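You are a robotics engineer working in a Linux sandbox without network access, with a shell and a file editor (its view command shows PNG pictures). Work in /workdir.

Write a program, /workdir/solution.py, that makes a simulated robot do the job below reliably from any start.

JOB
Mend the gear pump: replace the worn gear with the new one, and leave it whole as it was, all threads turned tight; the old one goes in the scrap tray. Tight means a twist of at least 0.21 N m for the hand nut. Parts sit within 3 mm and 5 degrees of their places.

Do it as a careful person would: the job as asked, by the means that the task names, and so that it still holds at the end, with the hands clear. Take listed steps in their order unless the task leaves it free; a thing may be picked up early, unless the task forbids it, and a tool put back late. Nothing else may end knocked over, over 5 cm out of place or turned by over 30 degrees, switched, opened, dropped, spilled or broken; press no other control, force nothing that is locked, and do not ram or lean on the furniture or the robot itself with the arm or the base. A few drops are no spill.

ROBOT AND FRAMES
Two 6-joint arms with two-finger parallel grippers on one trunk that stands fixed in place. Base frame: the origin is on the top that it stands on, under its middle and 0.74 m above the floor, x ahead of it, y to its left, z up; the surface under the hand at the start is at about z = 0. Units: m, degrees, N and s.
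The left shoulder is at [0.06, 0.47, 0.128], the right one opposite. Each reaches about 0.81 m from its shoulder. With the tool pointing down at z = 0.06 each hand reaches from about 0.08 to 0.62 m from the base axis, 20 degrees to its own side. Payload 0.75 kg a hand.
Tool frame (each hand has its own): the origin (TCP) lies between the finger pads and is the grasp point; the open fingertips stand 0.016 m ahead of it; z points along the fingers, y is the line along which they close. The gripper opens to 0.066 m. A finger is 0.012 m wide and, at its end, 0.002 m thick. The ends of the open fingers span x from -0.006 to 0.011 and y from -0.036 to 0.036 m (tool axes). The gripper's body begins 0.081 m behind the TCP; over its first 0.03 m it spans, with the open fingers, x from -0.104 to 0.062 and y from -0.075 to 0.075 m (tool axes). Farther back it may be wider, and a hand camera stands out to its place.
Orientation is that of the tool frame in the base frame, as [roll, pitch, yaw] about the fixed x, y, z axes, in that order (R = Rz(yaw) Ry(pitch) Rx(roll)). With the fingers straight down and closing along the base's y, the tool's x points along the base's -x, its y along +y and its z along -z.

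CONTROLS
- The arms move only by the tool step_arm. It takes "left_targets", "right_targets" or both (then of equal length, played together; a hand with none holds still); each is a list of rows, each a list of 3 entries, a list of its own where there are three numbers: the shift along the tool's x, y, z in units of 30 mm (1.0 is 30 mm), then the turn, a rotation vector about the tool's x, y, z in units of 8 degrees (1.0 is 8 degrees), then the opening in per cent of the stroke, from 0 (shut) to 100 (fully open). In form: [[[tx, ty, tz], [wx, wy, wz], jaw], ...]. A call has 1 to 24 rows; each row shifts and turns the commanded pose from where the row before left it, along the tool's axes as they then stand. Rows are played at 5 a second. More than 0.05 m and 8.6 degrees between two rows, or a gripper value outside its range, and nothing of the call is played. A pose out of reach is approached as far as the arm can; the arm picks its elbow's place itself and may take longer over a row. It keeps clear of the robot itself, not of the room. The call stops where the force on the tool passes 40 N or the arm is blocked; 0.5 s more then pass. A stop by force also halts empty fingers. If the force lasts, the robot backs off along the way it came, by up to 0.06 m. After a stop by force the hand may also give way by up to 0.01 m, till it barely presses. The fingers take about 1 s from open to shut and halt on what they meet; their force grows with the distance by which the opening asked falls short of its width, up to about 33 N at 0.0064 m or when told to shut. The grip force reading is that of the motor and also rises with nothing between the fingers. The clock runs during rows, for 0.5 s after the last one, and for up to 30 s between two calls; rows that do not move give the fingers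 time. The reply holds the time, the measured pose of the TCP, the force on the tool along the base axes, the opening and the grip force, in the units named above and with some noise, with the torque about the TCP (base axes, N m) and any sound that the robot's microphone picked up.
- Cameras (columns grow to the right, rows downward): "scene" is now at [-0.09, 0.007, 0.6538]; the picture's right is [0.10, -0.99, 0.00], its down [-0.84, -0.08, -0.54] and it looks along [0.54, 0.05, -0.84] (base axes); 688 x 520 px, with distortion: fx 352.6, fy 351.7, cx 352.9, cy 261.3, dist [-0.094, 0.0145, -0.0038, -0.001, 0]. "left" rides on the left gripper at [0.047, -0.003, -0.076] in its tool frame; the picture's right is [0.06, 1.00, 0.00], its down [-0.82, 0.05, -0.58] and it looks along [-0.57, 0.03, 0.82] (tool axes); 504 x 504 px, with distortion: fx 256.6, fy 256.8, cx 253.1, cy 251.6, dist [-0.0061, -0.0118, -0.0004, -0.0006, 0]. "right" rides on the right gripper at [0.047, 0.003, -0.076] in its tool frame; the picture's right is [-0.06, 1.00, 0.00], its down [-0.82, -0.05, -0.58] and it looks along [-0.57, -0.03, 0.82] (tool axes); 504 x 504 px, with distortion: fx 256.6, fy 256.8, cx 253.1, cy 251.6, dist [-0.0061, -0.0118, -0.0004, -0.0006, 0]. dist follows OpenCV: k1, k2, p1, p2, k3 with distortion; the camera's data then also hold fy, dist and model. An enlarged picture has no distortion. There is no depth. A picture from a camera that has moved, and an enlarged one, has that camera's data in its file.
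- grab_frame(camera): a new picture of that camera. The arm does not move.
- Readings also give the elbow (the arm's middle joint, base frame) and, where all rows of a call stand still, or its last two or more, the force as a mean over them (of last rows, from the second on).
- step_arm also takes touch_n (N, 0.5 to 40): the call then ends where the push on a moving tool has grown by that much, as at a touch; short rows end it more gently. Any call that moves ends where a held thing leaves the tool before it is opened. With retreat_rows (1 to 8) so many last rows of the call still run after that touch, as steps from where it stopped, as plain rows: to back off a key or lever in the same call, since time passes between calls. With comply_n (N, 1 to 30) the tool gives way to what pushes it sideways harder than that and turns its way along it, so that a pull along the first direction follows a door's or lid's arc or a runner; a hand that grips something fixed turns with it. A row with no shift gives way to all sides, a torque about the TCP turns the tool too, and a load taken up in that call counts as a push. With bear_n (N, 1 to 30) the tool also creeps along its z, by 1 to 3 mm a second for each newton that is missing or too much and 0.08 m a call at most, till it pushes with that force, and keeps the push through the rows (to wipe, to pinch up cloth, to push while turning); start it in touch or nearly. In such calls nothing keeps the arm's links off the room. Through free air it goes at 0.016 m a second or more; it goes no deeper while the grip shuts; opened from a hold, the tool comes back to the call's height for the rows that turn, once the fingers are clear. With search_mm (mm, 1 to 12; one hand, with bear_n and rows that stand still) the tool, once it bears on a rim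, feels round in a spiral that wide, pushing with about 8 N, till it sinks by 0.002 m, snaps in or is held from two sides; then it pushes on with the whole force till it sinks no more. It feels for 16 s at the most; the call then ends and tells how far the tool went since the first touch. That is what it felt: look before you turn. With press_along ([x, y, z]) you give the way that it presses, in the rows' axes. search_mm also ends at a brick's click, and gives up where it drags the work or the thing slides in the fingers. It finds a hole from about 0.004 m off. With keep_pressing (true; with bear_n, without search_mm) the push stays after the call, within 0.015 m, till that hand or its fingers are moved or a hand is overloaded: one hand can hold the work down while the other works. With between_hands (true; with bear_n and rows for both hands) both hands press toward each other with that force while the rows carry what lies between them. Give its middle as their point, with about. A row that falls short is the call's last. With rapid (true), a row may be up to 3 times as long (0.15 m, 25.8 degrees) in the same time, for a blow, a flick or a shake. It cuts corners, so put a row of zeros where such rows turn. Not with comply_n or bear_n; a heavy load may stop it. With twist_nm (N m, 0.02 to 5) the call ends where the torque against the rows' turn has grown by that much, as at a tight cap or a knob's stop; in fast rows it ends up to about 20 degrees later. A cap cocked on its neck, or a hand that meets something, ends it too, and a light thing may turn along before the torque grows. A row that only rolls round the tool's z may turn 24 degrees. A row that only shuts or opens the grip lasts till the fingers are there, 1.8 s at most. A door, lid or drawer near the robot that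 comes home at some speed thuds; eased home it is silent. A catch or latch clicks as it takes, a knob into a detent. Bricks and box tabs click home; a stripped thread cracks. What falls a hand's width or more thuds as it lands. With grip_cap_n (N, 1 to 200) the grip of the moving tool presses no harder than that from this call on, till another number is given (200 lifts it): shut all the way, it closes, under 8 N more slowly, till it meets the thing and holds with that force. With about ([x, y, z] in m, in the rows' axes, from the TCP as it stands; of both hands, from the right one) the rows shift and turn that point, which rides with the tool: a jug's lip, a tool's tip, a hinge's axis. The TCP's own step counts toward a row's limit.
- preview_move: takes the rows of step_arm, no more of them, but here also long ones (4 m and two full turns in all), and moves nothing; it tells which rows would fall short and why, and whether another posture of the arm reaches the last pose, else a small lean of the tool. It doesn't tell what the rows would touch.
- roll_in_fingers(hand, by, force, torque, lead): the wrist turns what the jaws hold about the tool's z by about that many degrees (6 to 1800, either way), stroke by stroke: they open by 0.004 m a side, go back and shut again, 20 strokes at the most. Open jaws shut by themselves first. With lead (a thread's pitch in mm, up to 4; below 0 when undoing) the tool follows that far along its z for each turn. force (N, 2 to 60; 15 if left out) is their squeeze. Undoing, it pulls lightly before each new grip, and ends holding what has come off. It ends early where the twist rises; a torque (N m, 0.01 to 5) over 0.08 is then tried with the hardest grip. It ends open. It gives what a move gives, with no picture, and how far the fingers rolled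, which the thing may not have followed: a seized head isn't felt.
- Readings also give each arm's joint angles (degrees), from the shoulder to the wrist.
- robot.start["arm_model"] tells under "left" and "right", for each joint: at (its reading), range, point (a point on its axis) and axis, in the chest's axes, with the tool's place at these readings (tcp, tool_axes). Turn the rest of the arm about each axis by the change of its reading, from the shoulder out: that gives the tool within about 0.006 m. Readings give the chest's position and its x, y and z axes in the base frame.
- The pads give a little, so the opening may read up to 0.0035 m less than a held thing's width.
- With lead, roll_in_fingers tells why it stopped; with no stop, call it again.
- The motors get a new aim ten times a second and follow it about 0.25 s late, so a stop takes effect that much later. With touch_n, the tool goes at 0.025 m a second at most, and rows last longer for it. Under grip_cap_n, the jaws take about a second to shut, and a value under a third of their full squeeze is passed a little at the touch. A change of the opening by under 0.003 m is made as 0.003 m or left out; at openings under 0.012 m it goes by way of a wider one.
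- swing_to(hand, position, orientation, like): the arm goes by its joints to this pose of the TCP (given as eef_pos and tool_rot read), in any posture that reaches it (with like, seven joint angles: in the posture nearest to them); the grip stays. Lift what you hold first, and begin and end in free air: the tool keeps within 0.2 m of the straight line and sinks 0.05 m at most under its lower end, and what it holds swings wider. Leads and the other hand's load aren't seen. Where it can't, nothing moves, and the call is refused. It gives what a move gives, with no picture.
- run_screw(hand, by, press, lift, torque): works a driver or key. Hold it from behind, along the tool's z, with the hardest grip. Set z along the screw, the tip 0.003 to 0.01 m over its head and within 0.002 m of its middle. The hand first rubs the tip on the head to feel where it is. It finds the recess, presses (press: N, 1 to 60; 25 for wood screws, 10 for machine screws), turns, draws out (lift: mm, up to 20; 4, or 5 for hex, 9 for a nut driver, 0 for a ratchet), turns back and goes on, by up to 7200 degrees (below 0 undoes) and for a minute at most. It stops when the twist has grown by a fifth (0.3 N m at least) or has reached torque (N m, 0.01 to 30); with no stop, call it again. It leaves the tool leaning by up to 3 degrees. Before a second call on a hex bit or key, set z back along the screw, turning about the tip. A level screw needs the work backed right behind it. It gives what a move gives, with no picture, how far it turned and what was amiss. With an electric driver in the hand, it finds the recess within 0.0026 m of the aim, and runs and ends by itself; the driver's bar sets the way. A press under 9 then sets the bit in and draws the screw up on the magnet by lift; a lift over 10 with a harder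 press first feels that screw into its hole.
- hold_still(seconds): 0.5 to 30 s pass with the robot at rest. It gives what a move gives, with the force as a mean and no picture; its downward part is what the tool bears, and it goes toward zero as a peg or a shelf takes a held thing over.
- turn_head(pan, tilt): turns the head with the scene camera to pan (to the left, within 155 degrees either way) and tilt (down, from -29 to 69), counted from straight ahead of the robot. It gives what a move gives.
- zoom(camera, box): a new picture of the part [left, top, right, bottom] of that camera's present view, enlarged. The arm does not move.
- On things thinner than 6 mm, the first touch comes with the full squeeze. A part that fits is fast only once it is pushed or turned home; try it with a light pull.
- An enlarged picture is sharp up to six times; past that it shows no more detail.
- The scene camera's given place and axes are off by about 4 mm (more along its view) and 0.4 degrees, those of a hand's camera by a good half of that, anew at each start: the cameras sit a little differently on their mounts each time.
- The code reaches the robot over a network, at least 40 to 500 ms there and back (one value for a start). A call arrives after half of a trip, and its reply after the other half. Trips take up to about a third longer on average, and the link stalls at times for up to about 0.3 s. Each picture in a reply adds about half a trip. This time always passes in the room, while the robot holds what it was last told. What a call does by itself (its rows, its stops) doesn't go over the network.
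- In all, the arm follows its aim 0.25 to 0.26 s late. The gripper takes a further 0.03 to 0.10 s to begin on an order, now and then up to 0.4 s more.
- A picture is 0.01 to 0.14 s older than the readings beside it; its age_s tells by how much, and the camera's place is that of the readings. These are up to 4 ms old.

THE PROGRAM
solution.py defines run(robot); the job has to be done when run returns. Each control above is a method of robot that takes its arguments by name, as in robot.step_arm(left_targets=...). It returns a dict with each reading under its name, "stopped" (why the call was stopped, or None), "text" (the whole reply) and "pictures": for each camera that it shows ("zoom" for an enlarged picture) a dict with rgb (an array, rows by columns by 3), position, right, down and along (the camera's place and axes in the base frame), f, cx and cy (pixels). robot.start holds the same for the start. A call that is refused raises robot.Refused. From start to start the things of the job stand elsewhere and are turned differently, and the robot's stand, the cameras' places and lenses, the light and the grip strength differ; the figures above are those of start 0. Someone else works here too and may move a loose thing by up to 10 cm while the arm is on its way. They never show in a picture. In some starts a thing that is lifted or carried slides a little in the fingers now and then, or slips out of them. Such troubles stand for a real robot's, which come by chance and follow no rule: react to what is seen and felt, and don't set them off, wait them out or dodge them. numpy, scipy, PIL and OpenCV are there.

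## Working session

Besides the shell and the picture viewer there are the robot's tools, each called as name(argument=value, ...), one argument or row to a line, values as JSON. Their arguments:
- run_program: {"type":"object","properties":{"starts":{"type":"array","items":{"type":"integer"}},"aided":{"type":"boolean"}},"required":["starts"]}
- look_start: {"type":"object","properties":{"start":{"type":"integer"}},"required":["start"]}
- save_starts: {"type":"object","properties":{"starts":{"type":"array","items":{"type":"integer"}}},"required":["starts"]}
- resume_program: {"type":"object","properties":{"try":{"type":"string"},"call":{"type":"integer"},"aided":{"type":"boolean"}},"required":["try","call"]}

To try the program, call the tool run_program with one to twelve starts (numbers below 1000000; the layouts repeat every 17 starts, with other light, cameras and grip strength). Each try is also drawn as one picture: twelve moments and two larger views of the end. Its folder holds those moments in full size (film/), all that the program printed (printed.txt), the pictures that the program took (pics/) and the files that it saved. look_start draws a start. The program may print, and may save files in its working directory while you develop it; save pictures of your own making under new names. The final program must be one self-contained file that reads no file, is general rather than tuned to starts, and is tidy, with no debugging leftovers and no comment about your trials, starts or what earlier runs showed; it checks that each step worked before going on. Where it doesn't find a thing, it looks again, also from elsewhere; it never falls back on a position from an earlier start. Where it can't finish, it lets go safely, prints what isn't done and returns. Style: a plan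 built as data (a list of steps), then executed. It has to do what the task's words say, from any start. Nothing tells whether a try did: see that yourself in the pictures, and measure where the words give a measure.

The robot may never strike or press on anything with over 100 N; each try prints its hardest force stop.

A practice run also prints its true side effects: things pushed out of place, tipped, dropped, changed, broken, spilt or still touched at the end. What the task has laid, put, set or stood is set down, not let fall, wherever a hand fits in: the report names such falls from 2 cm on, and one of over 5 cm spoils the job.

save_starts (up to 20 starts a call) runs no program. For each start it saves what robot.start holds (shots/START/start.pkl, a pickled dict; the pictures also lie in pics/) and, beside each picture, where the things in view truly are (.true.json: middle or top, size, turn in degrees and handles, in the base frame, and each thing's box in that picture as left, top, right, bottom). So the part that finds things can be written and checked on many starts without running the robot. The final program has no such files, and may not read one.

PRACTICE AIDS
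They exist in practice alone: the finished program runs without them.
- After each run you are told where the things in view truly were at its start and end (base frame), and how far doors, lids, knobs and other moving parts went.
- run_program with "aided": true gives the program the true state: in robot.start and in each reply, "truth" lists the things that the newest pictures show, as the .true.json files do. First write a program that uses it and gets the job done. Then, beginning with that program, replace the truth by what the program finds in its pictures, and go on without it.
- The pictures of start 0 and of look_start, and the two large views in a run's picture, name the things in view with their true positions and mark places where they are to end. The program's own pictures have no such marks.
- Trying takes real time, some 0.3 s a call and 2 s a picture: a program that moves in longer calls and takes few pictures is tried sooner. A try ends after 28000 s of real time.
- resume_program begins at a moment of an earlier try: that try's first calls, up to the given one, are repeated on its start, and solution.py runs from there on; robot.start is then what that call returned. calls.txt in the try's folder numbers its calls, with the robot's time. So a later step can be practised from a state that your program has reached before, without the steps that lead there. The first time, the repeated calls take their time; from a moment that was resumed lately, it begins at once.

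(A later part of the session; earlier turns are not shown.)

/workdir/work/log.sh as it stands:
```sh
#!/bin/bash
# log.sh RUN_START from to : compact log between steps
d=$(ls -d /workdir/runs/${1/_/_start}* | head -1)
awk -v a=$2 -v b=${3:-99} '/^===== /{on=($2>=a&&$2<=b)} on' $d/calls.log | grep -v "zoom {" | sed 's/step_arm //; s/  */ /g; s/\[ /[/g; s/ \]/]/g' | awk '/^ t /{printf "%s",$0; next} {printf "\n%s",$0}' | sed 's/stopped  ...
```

View /workdir/work/a.png

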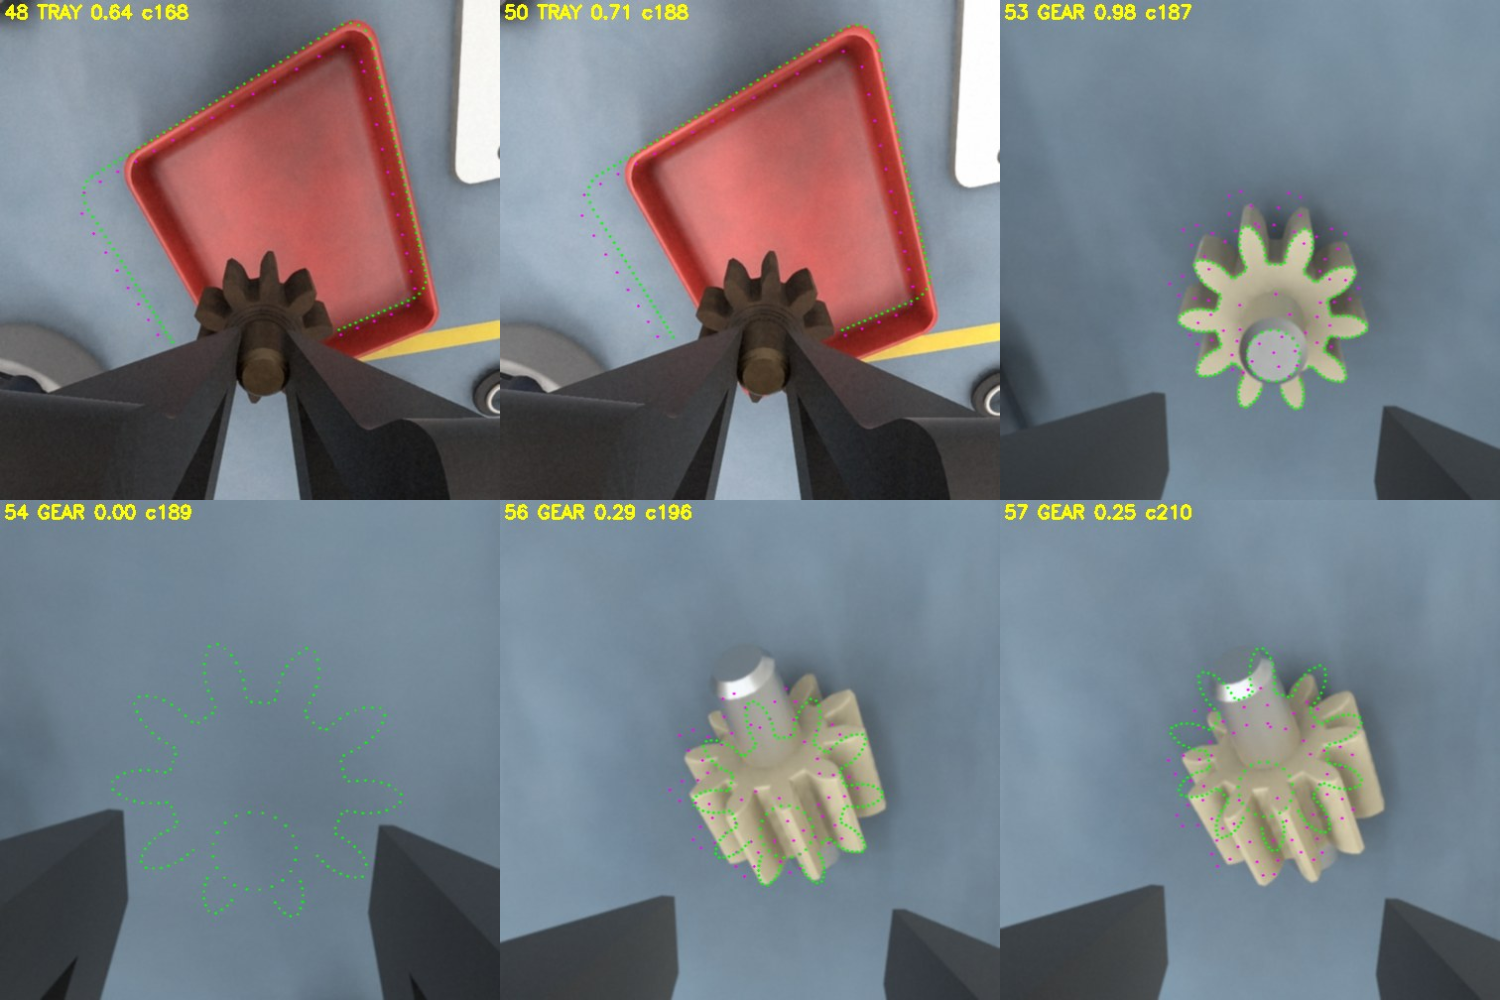

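```bash
cd /workdir && work/log.sh 018_12 12 12 | cut -c1-230 | head -90
```

```text
===== 12 screw on the left nut
 > take
 > locate
 > inspect
 > travel
291 rows 10 d [117.82 -8.09 63.56] w [1.29 1.8 15.15] jaw 35.4 t 499.4 (1321) F [1.2 0. 6.6] M [0.21 0.34 -0.02] open 35.7 grip 0.1 q5 -60.9 tip [108.69 -5.56 62.45] yaw -15.0 tilt [-0.68 -0.55]
 fit 101 NUT sup 1.00 n 95 [109.99 -5.12 -0.22] yaw 0.8 tilt [1.19 0.01] off [-0.35 0.13 -0.22 0. 1.19 1.05]
 recognise left nut True
 TRUE hand nut [112. -5. 9.] yaw -231.0 tilt 0 [0.0, 0.017]
 TRUE hand nut [-104. -4. 9.] yaw -229.0 tilt 0 [0.0, 0.017]
 > reach_round
293 rows 3 d [0.67 -3.82 33.98] w [0.95 0.39 0.07] jaw 35.4 t 501.7 (1326) F [1.5 -1.4 6.4] M [0.23 0.34 0.05] open 35.7 grip 0.1 q5 -60.3 tip [111.46 -3.67 29.34] yaw -14.5 tilt [0.05 -0.2]
 fit 102 NUT sup 0.97 n 92 [110.41 -5.04 0.06] yaw -0.4 tilt [0.59 0.1] off [0.41 0.08 0.29 -0.09 -0.59 -1.19]
 recognise left nut True
 TRUE hand nut [112. -5. 9.] yaw -231.0 tilt 0 [0.0, 0.017]
 TRUE hand nut [-104. -4. 9.] yaw -229.0 tilt 0 [0.0, 0.017]
295 rows 4 d [-1.32 -0.33 19.93] w [0.1 -0.27 0.46] jaw 35.4 t 504.1 (1332) F [1.3 -0.5 7.2] M [0.26 0.32 0.05] open 35.7 grip 0.1 q5 -60.7 tip [112.02 -4.17 9.] yaw -14.5 tilt [0.08 0.09]
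296 rows 1 d [-4.44 5.33 -3.79] w [-0.72 -0.41 0.28] jaw 35.4 t 505.2 (1334) F [-6.8 7.9 1.2] M [0.25 0.16 -0.04] open 35.7 grip 0.1 q5 -60.7 tip [109.84 -4.22 8.96] yaw -14.7 tilt [-0.04 0.03]
297 rows 1 d [2.64 -0.85 -1.77] w [-0.2 -0.04 -0.3] jaw 35.4 t 506.3 (1337) F [0.5 -2.4 -3.8] M [-0.11 -0.25 -0.05] open 35.7 grip 0.1 q5 -61.2 tip [110.38 -5.33 8.97] yaw -14.9 tilt [-0.15 0.04]
 > close_on
298 rows 3 d [-0.6 -0.61 0.31] w [0.01 -0.17 0.23] jaw 0.0 t 507.9 (1340) F [2.6 -3.8 -0.6] M [-0.13 -0.18 -0.04] open 28.6 grip 32.7 q5 -61.3 tip [110.32 -5.23 9.07] yaw -14.8 tilt [-0.24 0.07]
299 rows 4 d [-0.58 3.98 -25.82] w [-1.02 -0.38 -0.32] jaw 0.0 t 509.6 (1345) F [-1. -0.2 -10.7] M [-0.24 -0.34 -0.04] open 28.6 grip 33.8 q5 -61.1 tip [109.18 -5.35 31.4] yaw -14.9 tilt [-0.51 -0.29]
 > check_grip
 fit 103 NUT sup 0.93 n 74 [108.72 -5.94 22.72] yaw -14.7 tilt [0.91 0.4] off [-0.21 -0.91 0.22 0.04 -0.03 0.26]
 recognise left nut True
 TRUE hand nut [110. -6. 31.] yaw -232.0 tilt 0 [0.023, 0.04]
 TRUE hand nut [-104. -4. 9.] yaw -229.0 tilt 0 [0.0, 0.017]
 > seat_for
 > travel
301 rows 10 d [-62.44 6.94 -82.82] w [0.34 0.75 -15.44] jaw 0.0 t 513.4 (1359) F [-0.3 3.2 2.6] M [0.32 0.33 -0.01] open 28.6 grip 32.9 q5 -33.8 tip [45.78 1.07 120.05] yaw 0.0 tilt [-0.28 -0.29]
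 > check_grip
 fit 104 NUT sup 0.95 n 76 [45.87 0.55 110.86] yaw 0.4 tilt [0.36 0.38] off [-0.39 -0.32 0.12 0.03 -0.05 0.16]
 recognise left nut True
 TRUE hand nut [46. -0. 120.] yaw -217.0 tilt 0 [0.111, 0.128]
 TRUE hand nut [-104. -4. 9.] yaw -229.0 tilt 0 [0.0, 0.017]
 fit 105 PUMP sup 0.87 n 182 [0.07 0.06 -0.4] yaw 0.0 tilt [-0.15 0.01] off [0.07 0.06 -0.4 -0.01 -0.15 0.01]
 > seat_for
304 rows 1 d [0.91 -0.98 11.74] w [0.58 0.53 0.11] jaw 0.0 t 516.0 (1368) F [-0.3 0.4 6.5] M [0.28 0.2 0.03] open 28.6 grip 33.3 q5 -34.1 tip [45.69 0.78 109.73] yaw 0.0 tilt [-0.02 0.27]
305 rows 1 d [-0.46 -0.2 3.66] w [-0.23 0.02 0.43] jaw 0.0 t 517.1 (1371) F [0.6 -0.9 7.3] M [0.39 0.27 0.09] open 28.6 grip 33.2 q5 -34.4 tip [44.85 0.25 106.65] yaw -0.3 tilt [-0.21 0.05]
 fit 106 PUMP sup 0.86 n 165 [-0.13 -0.31 0.01] yaw 0.1 tilt [-0.07 0.06] off [-0.13 -0.31 0.01 -0.06 -0.07 0.05]
 > check_grip
 fit 107 NUT sup 0.93 n 74 [45.32 0.09 97.] yaw 0.0 tilt [0.23 -0.05] off [0.14 0.13 -0.07 0.03 -0.05 -0.05]
 recognise left nut True
 TRUE hand nut [45. -0. 105.] yaw -217.0 tilt 0 [0.097, 0.114]
 TRUE hand nut [-104. -4. 9.] yaw -229.0 tilt 0 [0.0, 0.017]
308 rows 1 d [0.14 0.44 -4.67] w [-0.32 -0.34 -0.3] jaw 0.0 t 519.6 (1380) F [-0.8 0.1 -3.3] M [-0.41 -0.27 0.05] open 28.6 grip 33.3 q5 -34.4 tip [45.58 0.65 105.69] yaw -0.3 tilt [-0.11 0.18]
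309 rows 1 d [-2.01 1.72 -2.4] w [-0.65 -0.91 -0.07] jaw 0.0 t 520.7 (1384) F [3.8 -5.2 -1.7] M [0.42 0.22 0.03] open 28.6 grip 33.0 q5 -34.2 tip [45.52 -0.03 105.96] yaw -0.2 tilt [-0.1 -0.12]
 > lower_to
310 {'touch_n': 22} rows 4 d [1.67 -2.88 17.06] w [1.15 1.06 0.2] jaw 0.0 t 522.5 (1390) F [-0.7 -0.7 7.2] M [0.38 0.33 0.04] open 28.6 grip 32.5 q5 -34.1 tip [45.27 0.07 96.17] yaw -0.2 tilt [0.03 0.05]
 > check_grip
 fit 108 NUT sup 0.95 n 76 [45.56 -0.06 86.93] yaw 0.0 tilt [-0.25 -0.08] off [-0.4 -0.04 -0.08 0.02 -0.04 -0.05]
 recognise left nut True
 TRUE hand nut [45. -0. 95.] yaw -217.0 tilt 0 [0.086, 0.104]
 TRUE hand nut [-104. -4. 9.] yaw -229.0 tilt 0 [0.0, 0.017]
 > lower_to
312 {'touch_n': 22} rows 3 d [0.12 0.03 6.4] w [-0.13 -0.24 -0.1] jaw 0.0 t 524.7 (1397) F [0.1 -1.3 19.] M [0.55 0.49 0.07] open 28.6 grip 32.8 q5 -34.1 tip [46.15 0.1 91.65] yaw -0.1 tilt [0.05 -0.08]
 > check_grip
 fit 109 NUT sup 0.90 n 71 [46.33 0.16 82.98] yaw 0.0 tilt [-0.43 -0.08] off [-0.64 0.13 0.37 0.02 0.04 -0.03]
 recognise left nut True
 TRUE hand nut [46. -0. 91.] yaw -218.0 tilt 0 [0.082, 0.099]
 TRUE hand nut [-104. -4. 9.] yaw -229.0 tilt 0 [0.0, 0.017]
 > let_go
314 rows 3 d [-1.45 0.8 -7.52] w [-0.65 -0.54 -0.05] jaw 35.4 t 527.1 (1404) F [-0.9 1.6 -3.7] M [-0.12 -0.05 -0.03] open 35.7 grip 0.0 q5 -34.0 tip [46.03 0.07 91.67] yaw -0.1 tilt [-0.04 -0.19]
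315 rows 4 d [0.72 2.77 -39.7] w [-0.68 -0.47 -0.34] jaw 35.4 t 528.8 (1407) F [-0.2 -0.9 -8.2] M [-0.29 -0.29 0.01] open 35.7 grip 0.1 q5 -34.3 tip [45.74 0.3 125.9] yaw -0.4 tilt [-0.35 -0.29]
 fit 110 PUMP sup 0.88 n 196 [0.15 0.17 -0.3] yaw -0.0 tilt [-0.11 -0.] off [0.15 0.17 -0.3 0. -0.11 -0.03]
 fit 111 NUT sup 0.87 n 83 [46.11 0.08 83.] yaw -0.4 tilt [0.57 -0.02] off [0.11 0.08 0.02 0.02 0.57 -0.44]
 recognise left nut True
 TRUE hand nut [46. -0. 91.] yaw -218.0 tilt 0 [0.083, 0.1]
 TRUE hand nut [-104. -4. 9.] yaw -229.0 tilt 0 [0.0, 0.017]
 > reach_round
318 rows 2 d [1.78 -2.06 25.4] w [1.5 1.47 14.79] jaw 35.4 t 531.4 (1414) F [-0.2 -1.6 6.6] M [0.32 0.23 0.04] open 35.7 grip 0.1 q5 -48.2 tip [45.98 0.4 112.19] yaw -14.3 tilt [-0.11 -0.12]
 fit 112 PUMP sup 0.83 n 158 [-0.38 0.01 0.27] yaw 0.0 tilt [-0.02 -0.01] off [-0.38 0.01 0.27 0.01 -0.02 0.]
 fit 113 NUT sup 0.89 n 85 [46.27 -0.03 83.36] yaw -1.0 tilt [-0.12 -0.31] off [0.27 -0.03 0.37 0.31 -0.12 -1.04]
 recognise left nut True
 TRUE hand nut [46. -0. 91.] yaw -218.0 tilt 0 [0.083, 0.1]
 TRUE hand nut [-104. -4. 9.] yaw -229.0 tilt 0 [0.0, 0.017]
321 rows 4 d [-0.65 -0.5 19.77] w [0.04 0. 0.31] jaw 35.4 t 534.5 (1421) F [-0.5 -2.3 6.6] M [0.37 0.36 0.06] open 35.7 grip 0.1 q5 -48.6 tip [46.15 0.05 92.03] yaw -14.6 tilt [0.07 -0.03]
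 > stroke
322 rows 12 d [-1.66 0.87 -6.07] w [-0.65 -0.68 -213.83] jaw 35.4 t 537.7 (1428) F [-0.3 0.7 -1.6] M [-0.09 0. 0.02] open 35.7 grip 0.0 q5 164.1 tip [46.09 -0.29 91.55] yaw -161.8 tilt [0.1 -0.23]
323 {'twist_nm': 0.32} rows 18 d [-0.55 -0.1 2.36] w [0.09 -0.15 329.91] jaw 0.0 t 542.4 (1442) F [0.4 -1.3 -1.2] M [0.27 0.16 0.08] open 28.8 grip 33.2 q5 -164.1 tip [46.5 0.54 90.78] yaw -130.2 tilt [0.17 0.06]
 > stroke
324 rows 17 d [0.34 0.39 -1.37] w [-0.19 0.09 -329.85] jaw 35.4 t 546.9 (1453) F [1.9 -1.6 -1.] M [0.14 0.16 0.06] open 35.7 grip 0.1 q5 164.3 tip [46.21 -0.09 90.65] yaw -161.7 tilt [0.1 -0.23]
325 {'twist_nm': 0.32} rows 18 d [-0.63 0.04 2.27] w [0.11 -0.18 329.95] jaw 0.0 t 552.0 (1468) F [1.2 -2.1 0.4] M [0.34 0.11 0.01] open 28.8 grip 32.9 q5 -164.3 tip [46.49 0.23 90.08] yaw -130.3 tilt [0.16 0.05]
 > stroke
326 rows 17 d [0.54 0.35 -1.12] w [-0.19 0.09 -330.04] jaw 35.4 t 556.5 (1479) F [1.2 -1.2 -3.1] M [-0.24 -0.09 -0.02] open 35.7 grip 0.0 q5 164.3 tip [45.55 -0.63 90.06] yaw -161.7 tilt [-0.08 -0.3]
327 {'twist_nm': 0.32} rows 18 d [0.09 -0.29 1.72] w [0.12 0.03 330.03] jaw 0.0 t 561.3 (1494) F [-3.4 3.3 -0.3] M [0.2 0.1 0.01] open 28.8 grip 33.2 q5 -164.3 tip [45.83 -0.15 89.47] yaw -130.2 tilt [-0.1 -0.13]
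 > stroke
328 rows 17 d [-0.24 0.27 -0.58] w [-0.09 -0.08 -330.04] jaw 35.4 t 565.8 (1506) F [0.7 -1. -1.3] M [-0.03 0.04 0.02] open 35.7 grip 0.0 q5 164.3 tip [45.56 -0.14 89.36] yaw -161.7 tilt [-0.08 -0.3]
329 {'twist_nm': 0.32} rows 18 d [-0.07 0.15 1.26] w [0.12 0.02 330.04] jaw 0.0 t 570.5 (1520) F [3.2 -5.4 1.4] M [0.26 0.31 0.03] open 28.6 grip 33.4 q5 -164.2 tip [46.08 -0.04 88.36] yaw -130.2 tilt [0.04 -0.11]
```

```bash
cd /workdir && work/log.sh 018_12 12 14 | grep -v "TRUE\|recognise\| fit " | cut -c1-250 | awk '{n=$1+0} n>=330 && n<=345 || n>=392 || /STOP|PRINT|=====/' | head -90; echo; work/log.sh 018_9 12 14 | grep -v "TRUE\|recognise\| fit " | cut -c1-250 | awk '{n=$1+0} n>=350 && n<=375 || /STOP|PRINT|=====/' | head -50
```

```text
===== 12 screw on the left nut
330 rows 17 d [0.12 -0.03 -0.12] w [-0.1 -0.08 -329.93] jaw 35.4 t 574.9 (1528) F [0.5 0. -0.2] M [0.19 0.18 0.08] open 35.5 grip 0.3 q5 164.1 tip [45.65 -0.56 88.26] yaw -161.9 tilt [-0.08 -0.31]
331 {'twist_nm': 0.32} rows 18 d [-0.03 -0.26 1.24] w [0.13 0.03 329.93] jaw 0.0 t 579.8 (1543) F [2.4 -4.1 1.6] M [0.17 0.32 0.05] open 28.3 grip 33.1 q5 -164.7 tip [45.95 -0.18 87.49] yaw -130.7 tilt [-0.11 -0.15]
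332 rows 17 d [-0.11 0.33 -0.07] w [-0.1 -0.09 -329.94] jaw 35.4 t 584.4 (1554) F [1. 0.7 -0.8] M [-0.03 0.03 0.07] open 35.3 grip 0.0 q5 164.0 tip [45.62 -0.69 87.28] yaw -161.9 tilt [-0.17 -0.35]
333 {'twist_nm': 0.32} rows 18 d [-0.03 -0.4 1.07] w [0.14 0.12 329.83] jaw 0.0 t 589.5 (1574) F [-2.6 4.3 0.5] M [0. 0.18 0.03] open 28.1 grip 32.8 q5 -163.9 tip [45.73 -0.03 86.56] yaw -129.9 tilt [-0.2 -0.29]
334 rows 17 d [-0.21 0.38 -0.42] w [-0.05 -0.18 -329.84] jaw 35.4 t 593.9 (1584) F [-1.3 1.7 -3.2] M [-0.42 -0.22 0.] open 35.1 grip 0.0 q5 164.1 tip [45.53 -0.1 86.57] yaw -161.9 tilt [-0.17 -0.35]
335 {'twist_nm': 0.32} rows 24 d [-0.09 0.21 1.09] w [0.14 0.13 200.3] jaw 0.0 t 600.2 (1614) F [-1.6 1.8 0.7] M [-0.35 -0.31 -0.16] open 27.9 grip 32.6 q5 -33.5 tip [46.25 0.45 86.48] yaw 0.6 tilt [-0.23 -0.1]
 STOP row 24 (left hand): the torque grew by the amount asked
336 swing_to {'hand': 'left', 'position': [0.21625646167091495, 0.26852307213185606, 0.10593152392320569], 'like': [54.6, -14.2, 0.0, 130.4, -2.9, 64.0, -33.5], 'orientation': [177.26450283112698, -0.807341614526339, 90.64901537668027]} t 601.3 (1623
337 rows 1 d [0. 0. 0.] w [0. 0. 2.] jaw 0.0 t 602.4 (1631) F [-0.3 -4.8 0.1] M [0.02 -0.14 0.43] open 27.9 grip 33.2 q5 -33.8 tip [46.23 0.57 86.49] yaw 0.4 tilt [-0.25 -0.01]
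338 rows 2 d [0. 0. 0.] w [0. 0. 0.] jaw 35.4 t 603.6 (1636) F [2.3 -3.8 -1.8] M [-0.1 -0.03 0.08] open 35.1 grip 0.0 q5 -36.0 tip [46.58 0.13 86.39] yaw -1.7 tilt [-0.32 0.03]
339 rows 4 d [0.55 3.14 -46.05] w [-0.58 -0.64 -0.18] jaw 35.4 t 605.3 (1639) F [-0.6 -1.4 -8.5] M [-0.35 -0.21 -0.03] open 35.1 grip 0.0 q5 -36.5 tip [47.99 -0.37 126.56] yaw -1.9 tilt [-0.29 0.04]
PRINT step 12 screw on the left nut ok call 341 t 605.3 real 1642
342 hold_still {'seconds': 0.5} t 607.9 (1645) F [-0.5 -0.7 -7.8] M [-0.38 -0.24 -0.05] open 35.1 grip 0.0 q5 -36.5 tip [47.99 -0.71 127.88] yaw -1.9 tilt [-0.36 0.07]
PRINT checkpoint 13 at call 342
===== 13 screw on the right nut
343 rows 12 d [-152.04 18.47 74.95] w [0.48 0.2 13.55] jaw 35.4 t 611.2 (1650) F [1. -2.2 5.5] M [0.36 0.18 -0.01] open 35.1 grip 0.1 q5 -36.4 tip [-104.36 -7.74 63.35] yaw -14.6 tilt [-0.66 -0.35]
345 rows 3 d [0.02 -4.34 33.8] w [0.63 0.68 0.23] jaw 35.4 t 613.6 (1655) F [1.5 -2.5 5.3] M [0.42 0.15 0.04] open 35.1 grip 0.1 q5 -36.1 tip [-102.49 -6.33 29.71] yaw -14.6 tilt [0.33 0.03]
392 rows 17 d [-0.01 0.67 -2.41] w [-0.14 0.17 -330.06] jaw 35.4 t 715.5 (1929) F [-2.1 2.2 -5.] M [-0.35 -0.18 0.] open 35.3 grip 0.1 q5 164.0 tip [-45.55 -1.06 85.6] yaw -171.3 tilt [-0.06 -0.18]
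393 {'twist_nm': 0.32} rows 24 d [-0.35 -0.36 3.09] w [0.04 -0.12 200.35] jaw 0.0 t 721.4 (1955) F [-0.4 -4.1 4.8] M [0.56 0.32 0.3] open 28.1 grip 33.1 q5 -34.3 tip [-45.34 0.06 84.44] yaw -9.5 tilt [0.02 0.1]
394 {'twist_nm': 0.32} rows 13 d [0. 0. 0.] w [0. 0. 129.61] jaw 0.0 t 726.4 (2002) F [1.2 -1. 1.3] M [0.06 0.13 -0.02] open 0.0 grip 24.7 q5 -143.0 tip [-52.51 -16.93 86.97] yaw -117.9 tilt [-1.96 -2.7]
 STOP row 11 (left hand): the held thing left the tool
395 swing_to {'hand': 'left', 'position': [0.23077516343428384, 0.16782538581592657, 0.10759872545437528], 'like': [62.9, 0.7, 0.0, 114.3, -4.6, 62.3, -143.0], 'orientation': [-178.88273302591074, -5.557312448327304, -27.97798408234275]} t 727.4 (200
PRINT screw on the right nut: row 11 (left hand): the held thing left the tool
396 rows 3 d [0.09 -0.04 0.01] w [-0. -0. -0.] jaw 6.0 t 729.1 (2008) F [-2.3 3.6 -1.8] M [-0.23 0. 0.] open 6.1 grip 0.1 q5 -142.9 tip [-52.47 -17.34 87.06] yaw -117.9 tilt [-1.87 -2.74]
397 rows 3 d [4.94 0.16 -35.43] w [-0.51 0.9 -0.08] jaw 6.0 t 730.6 (2011) F [-1.2 0.6 -7.8] M [-0.36 -0.23 -0.08] open 6.1 grip 0.1 q5 -143.7 tip [-53.07 -17.22 114.3] yaw -118.5 tilt [-2.22 -2.76]
398 rows 10 d [0.25 -15.88 -12.55] w [3.47 0.85 -103.49] jaw 35.4 t 733.4 (2016) F [2.3 0.4 -9.1] M [-0.39 -0.31 -0.1] open 35.1 grip 0.0 q5 -39.6 tip [-43.88 -0.53 127.06] yaw -14.8 tilt [0.71 0.23]
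401 rows 2 d [-1.44 -4.35 37.76] w [0.8 0.77 0.36] jaw 35.4 t 736.1 (2022) F [2.3 -0.9 7.6] M [0.34 0.25 0.01] open 35.1 grip 0.0 q5 -39.0 tip [-46.65 0.8 102.72] yaw -14.6 tilt [0.1 0.]
404 rows 4 d [2.17 2.2 19.42] w [0.06 -0.05 0.06] jaw 35.4 t 739.0 (2028) F [-0.5 -2.8 6.5] M [0.37 0.27 0.11] open 35.1 grip 0.2 q5 -39.0 tip [-44.84 -0.39 82.93] yaw -14.4 tilt [0.13 -0.1]
405 rows 1 d [-4.72 0.66 -8.84] w [-0.6 -0.92 0.4] jaw 35.4 t 740.1 (2030) F [-3. 7.6 -4.4] M [-0.38 -0.25 -0.01] open 35.1 grip 0.0 q5 -39.7 tip [-45.99 -0.45 84.29] yaw -15.0 tilt [0.03 0.01]
406 rows 12 d [1.98 -0.32 -0.97] w [-0.11 0.04 -204.87] jaw 35.4 t 743.4 (2036) F [-0.4 2.2 -3.5] M [-0.23 -0.17 -0.04] open 35.1 grip 0.0 q5 164.3 tip [-45.83 -0.92 85.62] yaw -171.0 tilt [0.04 -0.06]
407 {'twist_nm': 0.32} rows 24 d [-0.14 -0.03 3.04] w [-0.07 -0.23 200.4] jaw 0.0 t 747.5 (2064) F [1.7 -2.6 0.2] M [0.32 0.43 -0.26] open 26.7 grip 33.0 q5 134.5 tip [-53.28 2.06 86.15] yaw 159.3 tilt [-1.67 0.27]
 STOP row 8 (left hand): the torque grew by the amount asked
408 swing_to {'hand': 'left', 'position': [0.21187802466344322, 0.16678588720792176, 0.10591822010868981], 'like': [64.4, 0.6, 0.0, 114.8, -1.8, 63.8, 134.5], 'orientation': [-177.45139301351287, -0.2766554579940222, -110.75373797624538]} t 748.5 (20
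409 rows 1 d [0. 0. 0.] w [0. 0. 2.] jaw 0.0 t 749.6 (2085) F [-3.6 3.7 -0.2] M [-0.37 -0.19 0.39] open 26.7 grip 33.1 q5 134.5 tip [-53.29 1.98 86.17] yaw 159.4 tilt [-1.63 0.36]
410 rows 2 d [0. 0. 0.] w [0. 0. 0.] jaw 35.4 t 751.1 (2096) F [-1.7 3.5 -2.6] M [-0.45 -0.1 0.05] open 35.7 grip 0.2 q5 132.7 tip [-53.3 1.87 86.38] yaw 157.6 tilt [-1.69 0.36]
411 rows 4 d [0.58 -3.57 -48.04] w [0.84 0.63 -0.88] jaw 35.4 t 752.7 (2099) F [-1.5 -0.3 -9.3] M [-0.34 -0.25 -0.07] open 35.7 grip 0.0 q5 132.5 tip [-54.36 2.33 126.9] yaw 157.3 tilt [-1.93 0.33]
PRINT step 13 screw on the right nut ok call 413 t 752.7 real 2103
414 hold_still {'seconds': 0.5} t 755.4 (2106) F [-0.4 -1.6 -6.8] M [-0.35 -0.21 -0.05] open 35.7 grip 0.1 q5 132.5 tip [-54.71 1.84 127.45] yaw 157.2 tilt [-1.91 0.14]
PRINT checkpoint 14 at call 414
===== 14 go over the left nut again
415 rows 16 d [99.47 -19.23 0.52] w [-1.05 1.72 172.48] jaw 35.4 t 759.5 (2114) F [5.8 -10.7 1.2] M [-0.39 -0.18 0.05] open 35.7 grip 0.0 q5 -48.5 tip [41.48 -0.67 132.38] yaw -15.0 tilt [-0.18 -0.16]
418 rows 3 d [0.58 -1.05 34.59] w [0.76 0.68 0.2] jaw 35.4 t 762.3 (2120) F [-0.3 -1.6 6.5] M [0.29 0.3 0.09] open 35.7 grip 0.0 q5 -48.8 tip [45.88 -1.02 104.84] yaw -14.7 tilt [0. -0.07]
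421 rows 4 d [-3.04 -2.72 20.59] w [0.08 -0.12 0.33] jaw 35.4 t 765.2 (2126) F [1.1 0. 6.8] M [0.34 0.31 0.08] open 35.7 grip 0.1 q5 -48.3 tip [45.92 0.41 84.63] yaw -14.6 tilt [0.19 -0.06]
422 rows 12 d [-0.03 2.38 -8.14] w [-0.73 -0.74 -213.54] jaw 35.4 t 768.5 (2133) F [2.6 -4.1 -2.2] M [0.31 0.28 0.02] open 35.7 grip 0.0 q5 164.0 tip [46.46 0.18 83.31] yaw -162.1 tilt [0.44 -0.05]
423 rows 1 d [1.05 -1.56 -7.13] w [-0.05 0.92 0.68] jaw 35.4 t 769.5 (2135) F [-0.5 -1.1 -9.2] M [-0.33 -0.35 0.] open 35.7 grip 0.0 q5 163.4 tip [45.94 -0.77 87.97] yaw -162.1 tilt [-0.37 -0.23]
424 rows 1 d [-2.62 2.98 10.76] w [-0.51 -1.95 0.19] jaw 35.4 t 770.6 (2137) F [0.9 1.1 4.4] M [0.04 0.02 -0.01] open 35.7 grip 0.1 q5 163.7 tip [45.51 0.17 86.9] yaw -162.0 tilt [-0.21 -0.06]
425 {'twist_nm': 0.32} rows 24 d [0.96 -0.89 -3.06] w [0.25 1.08 199.06] jaw 0.0 t 775.5 (2178) F [-5.4 7.3 -0.2] M [0.39 0.31 -0.02] open 0.0 grip 25.6 q5 77.7 tip [41.96 17.89 86.16] yaw 111.9 tilt [-0.86 3.02]
 STOP row 15 (left hand): the force on the tool passed its limit at 40 N (the readings are from after the stop)
426 swing_to {'hand': 'left', 'position': [0.1980793164922043, 0.26405639567190625, 0.10560758410156507], 'like': [55.9, -14.5, 0.0, 130.7, 0.4, 65.4, 77.7], 'orientation': [179.5767067229502, -0.524921598275527, -158.11832945947006]} t 776.5 (2187) 
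PRINT go over the left nut again: row 15 (left hand): the force on the tool passed its limit at 40 N (the readings are from after the stop)
427 rows 3 d [-0. 0. -0.] w [0. 0. -0.1] jaw 6.0 t 778.2 (2192) F [2. -3.2 -0.2] M [0.1 0.08 -0.01] open 6.1 grip 0.1 q5 77.7 tip [42.05 17.96 86.05] yaw 112.0 tilt [-0.83 2.93]
428 rows 3 d [-0.35 -0.82 -34.69] w [0.9 -0.47 -0.37] jaw 6.0 t 779.7 (2194) F [-2. -2.3 -9.6] M [-0.41 -0.15 0.09] open 6.1 grip 0.1 q5 77.8 tip [41.95 18.52 115.66] yaw 111.6 tilt [-1.09 2.92]
429 rows 11 d [8.23 18.09 -11.59] w [-3.58 2.13 126.65] jaw 35.4 t 782.8 (2201) F [-2.2 -0.1 -8.2] M [-0.42 -0.22 0.04] open 35.1 grip 0.1 q5 -48.6 tip [46.89 2.24 129.] yaw -14.8 tilt [0.24 0.36]
432 rows 3 d [-0.19 -1.45 34.34] w [0.74 0.61 0.13] jaw 35.4 t 785.6 (2207) F [0.5 -2.4 7.4] M [0.33 0.29 0.08] open 35.1 grip 0.0 q5 -48.7 tip [46.33 -0.37 103.71] yaw -14.6 tilt [-0.05 0.06]
435 rows 4 d [-2.03 -1.52 19.98] w [0.03 -0.06 0.45] jaw 35.4 t 788.6 (2213) F [2.2 -0.9 7.5] M [0.27 0.31 0.08] open 35.1 grip 0.0 q5 -48.6 tip [46.02 -0.31 83.69] yaw -14.5 tilt [0.15 0.15]
436 rows 12 d [-0.42 1.82 -8.24] w [-0.73 -0.71 -213.93] jaw 35.4 t 791.9 (2219) F [2.6 -4. -4.5] M [-0.14 -0.04 0.01] open 35.1 grip 0.0 q5 164.3 tip [45.65 -0.17 82.91] yaw -161.8 tilt [0.39 -0.17]
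437 rows 1 d [0.97 -1.25 -6.91] w [-0.09 0.84 0.76] jaw 35.4 t 793.0 (2221) F [-0.8 -1. -9.2] M [-0.32 -0.32 -0.04] open 35.1 grip 0.0 q5 163.9 tip [45.63 0.1 87.59] yaw -161.8 tilt [-0.11 -0.02]
438 rows 2 d [-3.64 1.83 12.01] w [-0.44 -1.84 0.16] jaw 35.4 t 794.3 (2223) F [-1. -2.1 6.4] M [0.36 0.29 0.06] open 35.1 grip 0.1 q5 163.9 tip [46.24 0.49 85.59] yaw -161.8 tilt [-0.11 -0.02]
439 {'twist_nm': 0.32} rows 24 d [1.44 -0.14 -3.43] w [0.24 0.98 199.33] jaw 0.0 t 798.9 (2258) F [-1.1 4.7 0.5] M [0.3 0.24 -0.03] open 0.0 grip 25.5 q5 49.1 tip [51.15 18.12 85.5] yaw 83.3 tilt [0.73 3.11]
 STOP row 18 (left hand): the force on the tool passed its limit at 49 N (the readings are from after the stop)
440 swing_to {'hand': 'left', 'position': [0.19818172155583605, 0.27278056620988567, 0.10482269641126632], 'like': [55.5, -15.0, 0.0, 131.3, -0.7, 66.7, 49.1], 'orientation': [178.22719067649376, -0.7963274340283584, 173.20863368447135]} t 799.9 (226
PRINT go over the left nut again: row 18 (left hand): the force on the tool passed its limit at 49 N (the readings are from after the stop)
441 rows 3 d [0.07 -0.31 -0.11] w [0. -0.1 -0.] jaw 6.0 t 801.6 (2263) F [0.3 1. -1.1] M [0.07 0.14 0.04] open 6.1 grip 0.1 q5 49.2 tip [50.86 18.19 85.69] yaw 83.3 tilt [0.73 3.02]
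442 rows 3 d [-0.5 0.26 -34.6] w [0.6 -0.71 -0.38] jaw 6.0 t 803.1 (2266) F [0.7 -0.5 -9.8] M [-0.38 -0.19 0.01] open 6.1 grip 0.0 q5 49.2 tip [50.58 18.53 114.84] yaw 83.0 tilt [0.44 2.9]
443 rows 10 d [0.97 18.84 -12.39] w [-3.53 0.76 97.91] jaw 35.4 t 806.0 (2271) F [-4.3 3.9 -7.6] M [-0.43 -0.2 0.04] open 35.1 grip 0.0 q5 -48.4 tip [46.91 2.16 130.34] yaw -14.7 tilt [-0.16 -0.05]
446 rows 3 d [0.17 -1.36 33.72] w [0.71 0.58 0.29] jaw 35.4 t 808.8 (2278) F [-0.4 -2.4 6.8] M [0.3 0.31 0.05] open 35.1 grip 0.0 q5 -48.9 tip [46.38 -0.25 104.39] yaw -14.9 tilt [-0.07 -0.05]
449 rows 4 d [-2.09 -1.73 20.45] w [0.08 -0.08 0.26] jaw 35.4 t 811.7 (2285) F [2.4 0.2 7.4] M [0.34 0.31 0.03] open 35.1 grip 0.0 q5 -48.5 tip [46.22 -0.18 83.12] yaw -14.6 tilt [-0. -0.13]
450 rows 12 d [-0.62 1.75 -8.] w [-0.66 -0.67 -213.71] jaw 35.4 t 815.0 (2293) F [-0.8 1.9 -6.7] M [-0.33 -0.21 -0.03] open 35.1 grip 0.0 q5 164.2 tip [46.9 0.48 83.17] yaw -162.0 tilt [0.57 -0.11]
451 rows 1 d [0.82 -1.12 -6.38] w [-0.06 0.85 0.63] jaw 35.4 t 816.0 (2295) F [-1.2 -1.1 -9.4] M [-0.34 -0.29 0.] open 35.1 grip 0.2 q5 163.8 tip [45.92 0.39 85.97] yaw -162.1 tilt [0.11 -0.05]
452 {'twist_nm': 0.32} rows 24 d [-1.57 1.62 7.47] w [-0.15 -1.01 199.56] jaw 0.0 t 820.3 (2331) F [-1.6 1.8 -1.5] M [-0.21 -0.13 -0.01] open 0.0 grip 26.0 q5 64.7 tip [38.78 16.92 86.61] yaw 98.7 tilt [-1.19 2.69]
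 STOP row 15 (left hand): the held thing left the tool
453 swing_to {'hand': 'left', 'position': [0.1989280026282442, 0.26079145803129616, 0.10601295645143749], 'like': [56.1, -14.3, 0.0, 130.4, 0.4, 65.0, 64.7], 'orientation': [-179.9158334287775, -0.28853928421111597, -171.33703231897982]} t 821.4 (233
PRINT go over the left nut again: row 15 (left hand): the held thing left the tool
PRINT step 14 go over the left nut again FAILED call 453 t 821.4 real 2334

===== 12 screw on the left nut
350 rows 17 d [-0.48 -0.41 -0.76] w [0.18 -0.17 -330.01] jaw 35.4 t 490.3 (1257) F [-0.9 -2. -2.7] M [-0.1 -0.18 -0.04] open 35.0 grip 0.0 q5 164.3 tip [47.31 -0.42 89.26] yaw -143.6 tilt [0.1 0.04]
351 {'twist_nm': 0.32} rows 18 d [-0.71 -0.01 2.55] w [-0.07 -0.04 330.03] jaw 0.0 t 494.7 (1266) F [-0.3 -4.4 3.] M [0.36 0.36 0.09] open 27.9 grip 33.0 q5 -163.8 tip [44.95 1.99 87.96] yaw -111.6 tilt [-0.42 0.31]
352 rows 17 d [0.59 0.43 -1.4] w [0.04 0.07 -330.02] jaw 35.4 t 499.0 (1274) F [-1.5 -0.5 -4.2] M [-0.13 -0.24 -0.05] open 35.0 grip 0.1 q5 164.6 tip [46.91 -0.33 88.85] yaw -143.5 tilt [0.04 -0.01]
353 {'twist_nm': 0.32} rows 18 d [-0.46 0.24 1.8] w [-0.07 0.06 330.21] jaw 0.0 t 503.4 (1290) F [-0.8 -1.6 3.3] M [0.38 0.34 0.05] open 28.1 grip 32.7 q5 -163.9 tip [45.05 1.97 87.67] yaw -111.6 tilt [-0.42 0.3]
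354 rows 17 d [0.47 0.09 -0.65] w [0.09 -0.02 -330.3] jaw 35.4 t 507.7 (1299) F [-0.2 -0.5 -1.8] M [0.04 -0.05 -0.02] open 35.1 grip 0.1 q5 164.2 tip [47.27 -0.66 88.25] yaw -143.6 tilt [-0.06 -0.09]
355 {'twist_nm': 0.32} rows 18 d [-0.62 -0.3 1.26] w [-0.06 0.16 330.] jaw 0.0 t 512.9 (1317) F [1.4 -4.6 3.8] M [0.34 0.31 -0.03] open 28.2 grip 32.8 q5 -163.9 tip [44.97 1.42 86.95] yaw -111.7 tilt [-0.49 0.11]
356 rows 17 d [0.37 0.61 -0.11] w [0.13 -0.11 -329.9] jaw 35.4 t 517.2 (1325) F [-3.7 3.8 -1.6] M [0.1 0.17 -0.02] open 35.2 grip 0.0 q5 164.6 tip [47.81 -0.14 87.37] yaw -143.2 tilt [0.05 -0.03]
357 rows 1 d [0.66 1.89 3.99] w [-0.33 -0.55 0.48] jaw 35.4 t 518.0 (1327) F [-2.3 4.2 2.9] M [0.29 0.19 -0.06] open 35.2 grip 0.1 q5 165.2 tip [45.84 -0.78 85.57] yaw -142.8 tilt [-0.07 0.01]
358 {'twist_nm': 0.32} rows 24 d [-0.17 -1.21 -1.31] w [0.18 0.67 193.84] jaw 0.0 t 523.6 (1347) F [-3.5 -2. 2.5] M [0.46 0.13 0.03] open 28.2 grip 33.3 q5 -28.7 tip [45.86 2.6 84.49] yaw 23.6 tilt [0.05 0.62]
359 {'twist_nm': 0.32} rows 14 d [0. 0. 0.] w [0. 0. 135.96] jaw 0.0 t 527.1 (1362) F [-0.4 -3.7 -0.1] M [0.43 0.12 0.04] open 28.2 grip 33.4 q5 -164.6 tip [44.45 0.62 84.08] yaw -112.2 tilt [-0.46 0.19]
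360 rows 17 d [-0.28 -0.8 -2.71] w [0.2 -0.04 -330.33] jaw 35.4 t 531.5 (1372) F [1.2 -0.2 -1.4] M [0.14 0.22 0.] open 35.2 grip 0.0 q5 165.2 tip [47.16 -0.09 85.28] yaw -142.7 tilt [0.16 0.19]
361 {'twist_nm': 0.32} rows 24 d [-0.77 0.31 3.] w [-0.15 -0.17 194.28] jaw 0.0 t 537.1 (1394) F [-3.2 -2.7 6.7] M [0.38 0.13 0.27] open 28.5 grip 32.8 q5 -27.5 tip [44.96 2.07 84.69] yaw 24.7 tilt [-0.07 0.56]
362 {'twist_nm': 0.32} rows 14 d [0. 0. 0.] w [0. 0. 135.96] jaw 0.0 t 542.4 (1440) F [0.9 0.7 2.4] M [0.2 0.12 -0.02] open 0.0 grip 23.7 q5 -159.5 tip [40.26 -15. 86.91] yaw -106.9 tilt [-1.72 -2.87]
 STOP row 14 (left hand): the force on the tool passed its limit at 45 N (the readings are from after the stop)
363 swing_to {'hand': 'left', 'position': [0.27901543212556235, 0.3109887997138522, 0.10947548442582196], 'like': [37.9, -14.2, 0.0, 129.9, -3.0, 59.9, -159.5], 'orientation': [-179.29842383968747, -5.918056395687781, -18.762989418310383]} t 543.3 (1
PRINT screw on the left nut: row 14 (left hand): the force on the tool passed its limit at 45 N (the readings are from after the stop)
364 rows 3 d [0.03 0.1 0.] w [-0. -0. -0.] jaw 6.0 t 544.7 (1451) F [7.6 -4.4 0.4] M [-0.06 0.04 0.01] open 6.0 grip 0.1 q5 -159.4 tip [39.98 -14.89 86.9] yaw -106.9 tilt [-1.71 -2.87]
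365 rows 3 d [4.7 -0.05 -33.32] w [-0.17 1.06 -0.23] jaw 6.0 t 546.1 (1455) F [1.6 -1.1 -8.3] M [-0.15 -0.28 -0.04] open 6.0 grip 0.0 q5 -159.5 tip [40.35 -14.95 116.65] yaw -107.0 tilt [-1.87 -3.21]
366 rows 9 d [-0.01 -14.07 -14.44] w [3.76 0.4 -92.11] jaw 35.4 t 548.6 (1459) F [2.8 -1.1 -7.9] M [-0.12 -0.34 -0.09] open 35.0 grip 0.0 q5 -66.9 tip [47.8 0.27 129.6] yaw -15.0 tilt [0.6 0.55]
369 rows 3 d [-1.79 -2.45 34.84] w [1. 0.36 0.51] jaw 35.4 t 550.5 (1464) F [1.1 0.2 6.9] M [0.24 0.2 -0.05] open 35.0 grip 0.2 q5 -66.8 tip [46.39 1.75 104.22] yaw -15.2 tilt [0.28 0.23]
372 rows 4 d [-0.81 -0.03 20.02] w [-0.06 -0.21 0.13] jaw 35.4 t 552.6 (1469) F [-0.2 0.2 6.4] M [0.24 0.17 0.] open 35.0 grip 0.1 q5 -66.8 tip [46.3 1.14 84.87] yaw -15.1 tilt [0.12 -0.07]
373 rows 1 d [-0.52 4.02 -2.43] w [-0.5 -0.31 -0.28] jaw 35.4 t 553.5 (1471) F [-8.5 5.2 -1.6] M [0.12 0.02 0.02] open 35.0 grip 0.1 q5 -67.2 tip [47.02 0.14 83.29] yaw -15.1 tilt [0.28 0.19]
374 rows 1 d [-0.42 -0.04 -7.25] w [-1.52 -0.63 0.07] jaw 35.4 t 554.3 (1473) F [3.7 -4.8 -4.6] M [0.25 0.19 -0.01] open 35.0 grip 0.1 q5 -67.4 tip [45.93 0.01 84.89] yaw -15.2 tilt [-0.31 -0.07]
375 rows 13 d [0.89 -1.64 2.42] w [1.09 0.54 -232.28] jaw 35.4 t 557.6 (1479) F [2.3 -2.6 -0.4] M [0.2 0.21 0.] open 35.0 grip 0.1 q5 164.6 tip [47.67 0.11 86.17] yaw -143.3 tilt [0.2 0.1]
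 STOP row 14 (left hand): the arm was blocked (hand on something outside)
PRINT screw on the left nut: row 14 (left hand): the arm was blocked (hand on something outside)
 STOP row 13 (left hand): the torque grew by the amount asked
PRINT screw on the left nut: the fingers did not close on the nut
PRINT step 12 screw on the left nut FAILED call 391 t 581.0 real 1606
```

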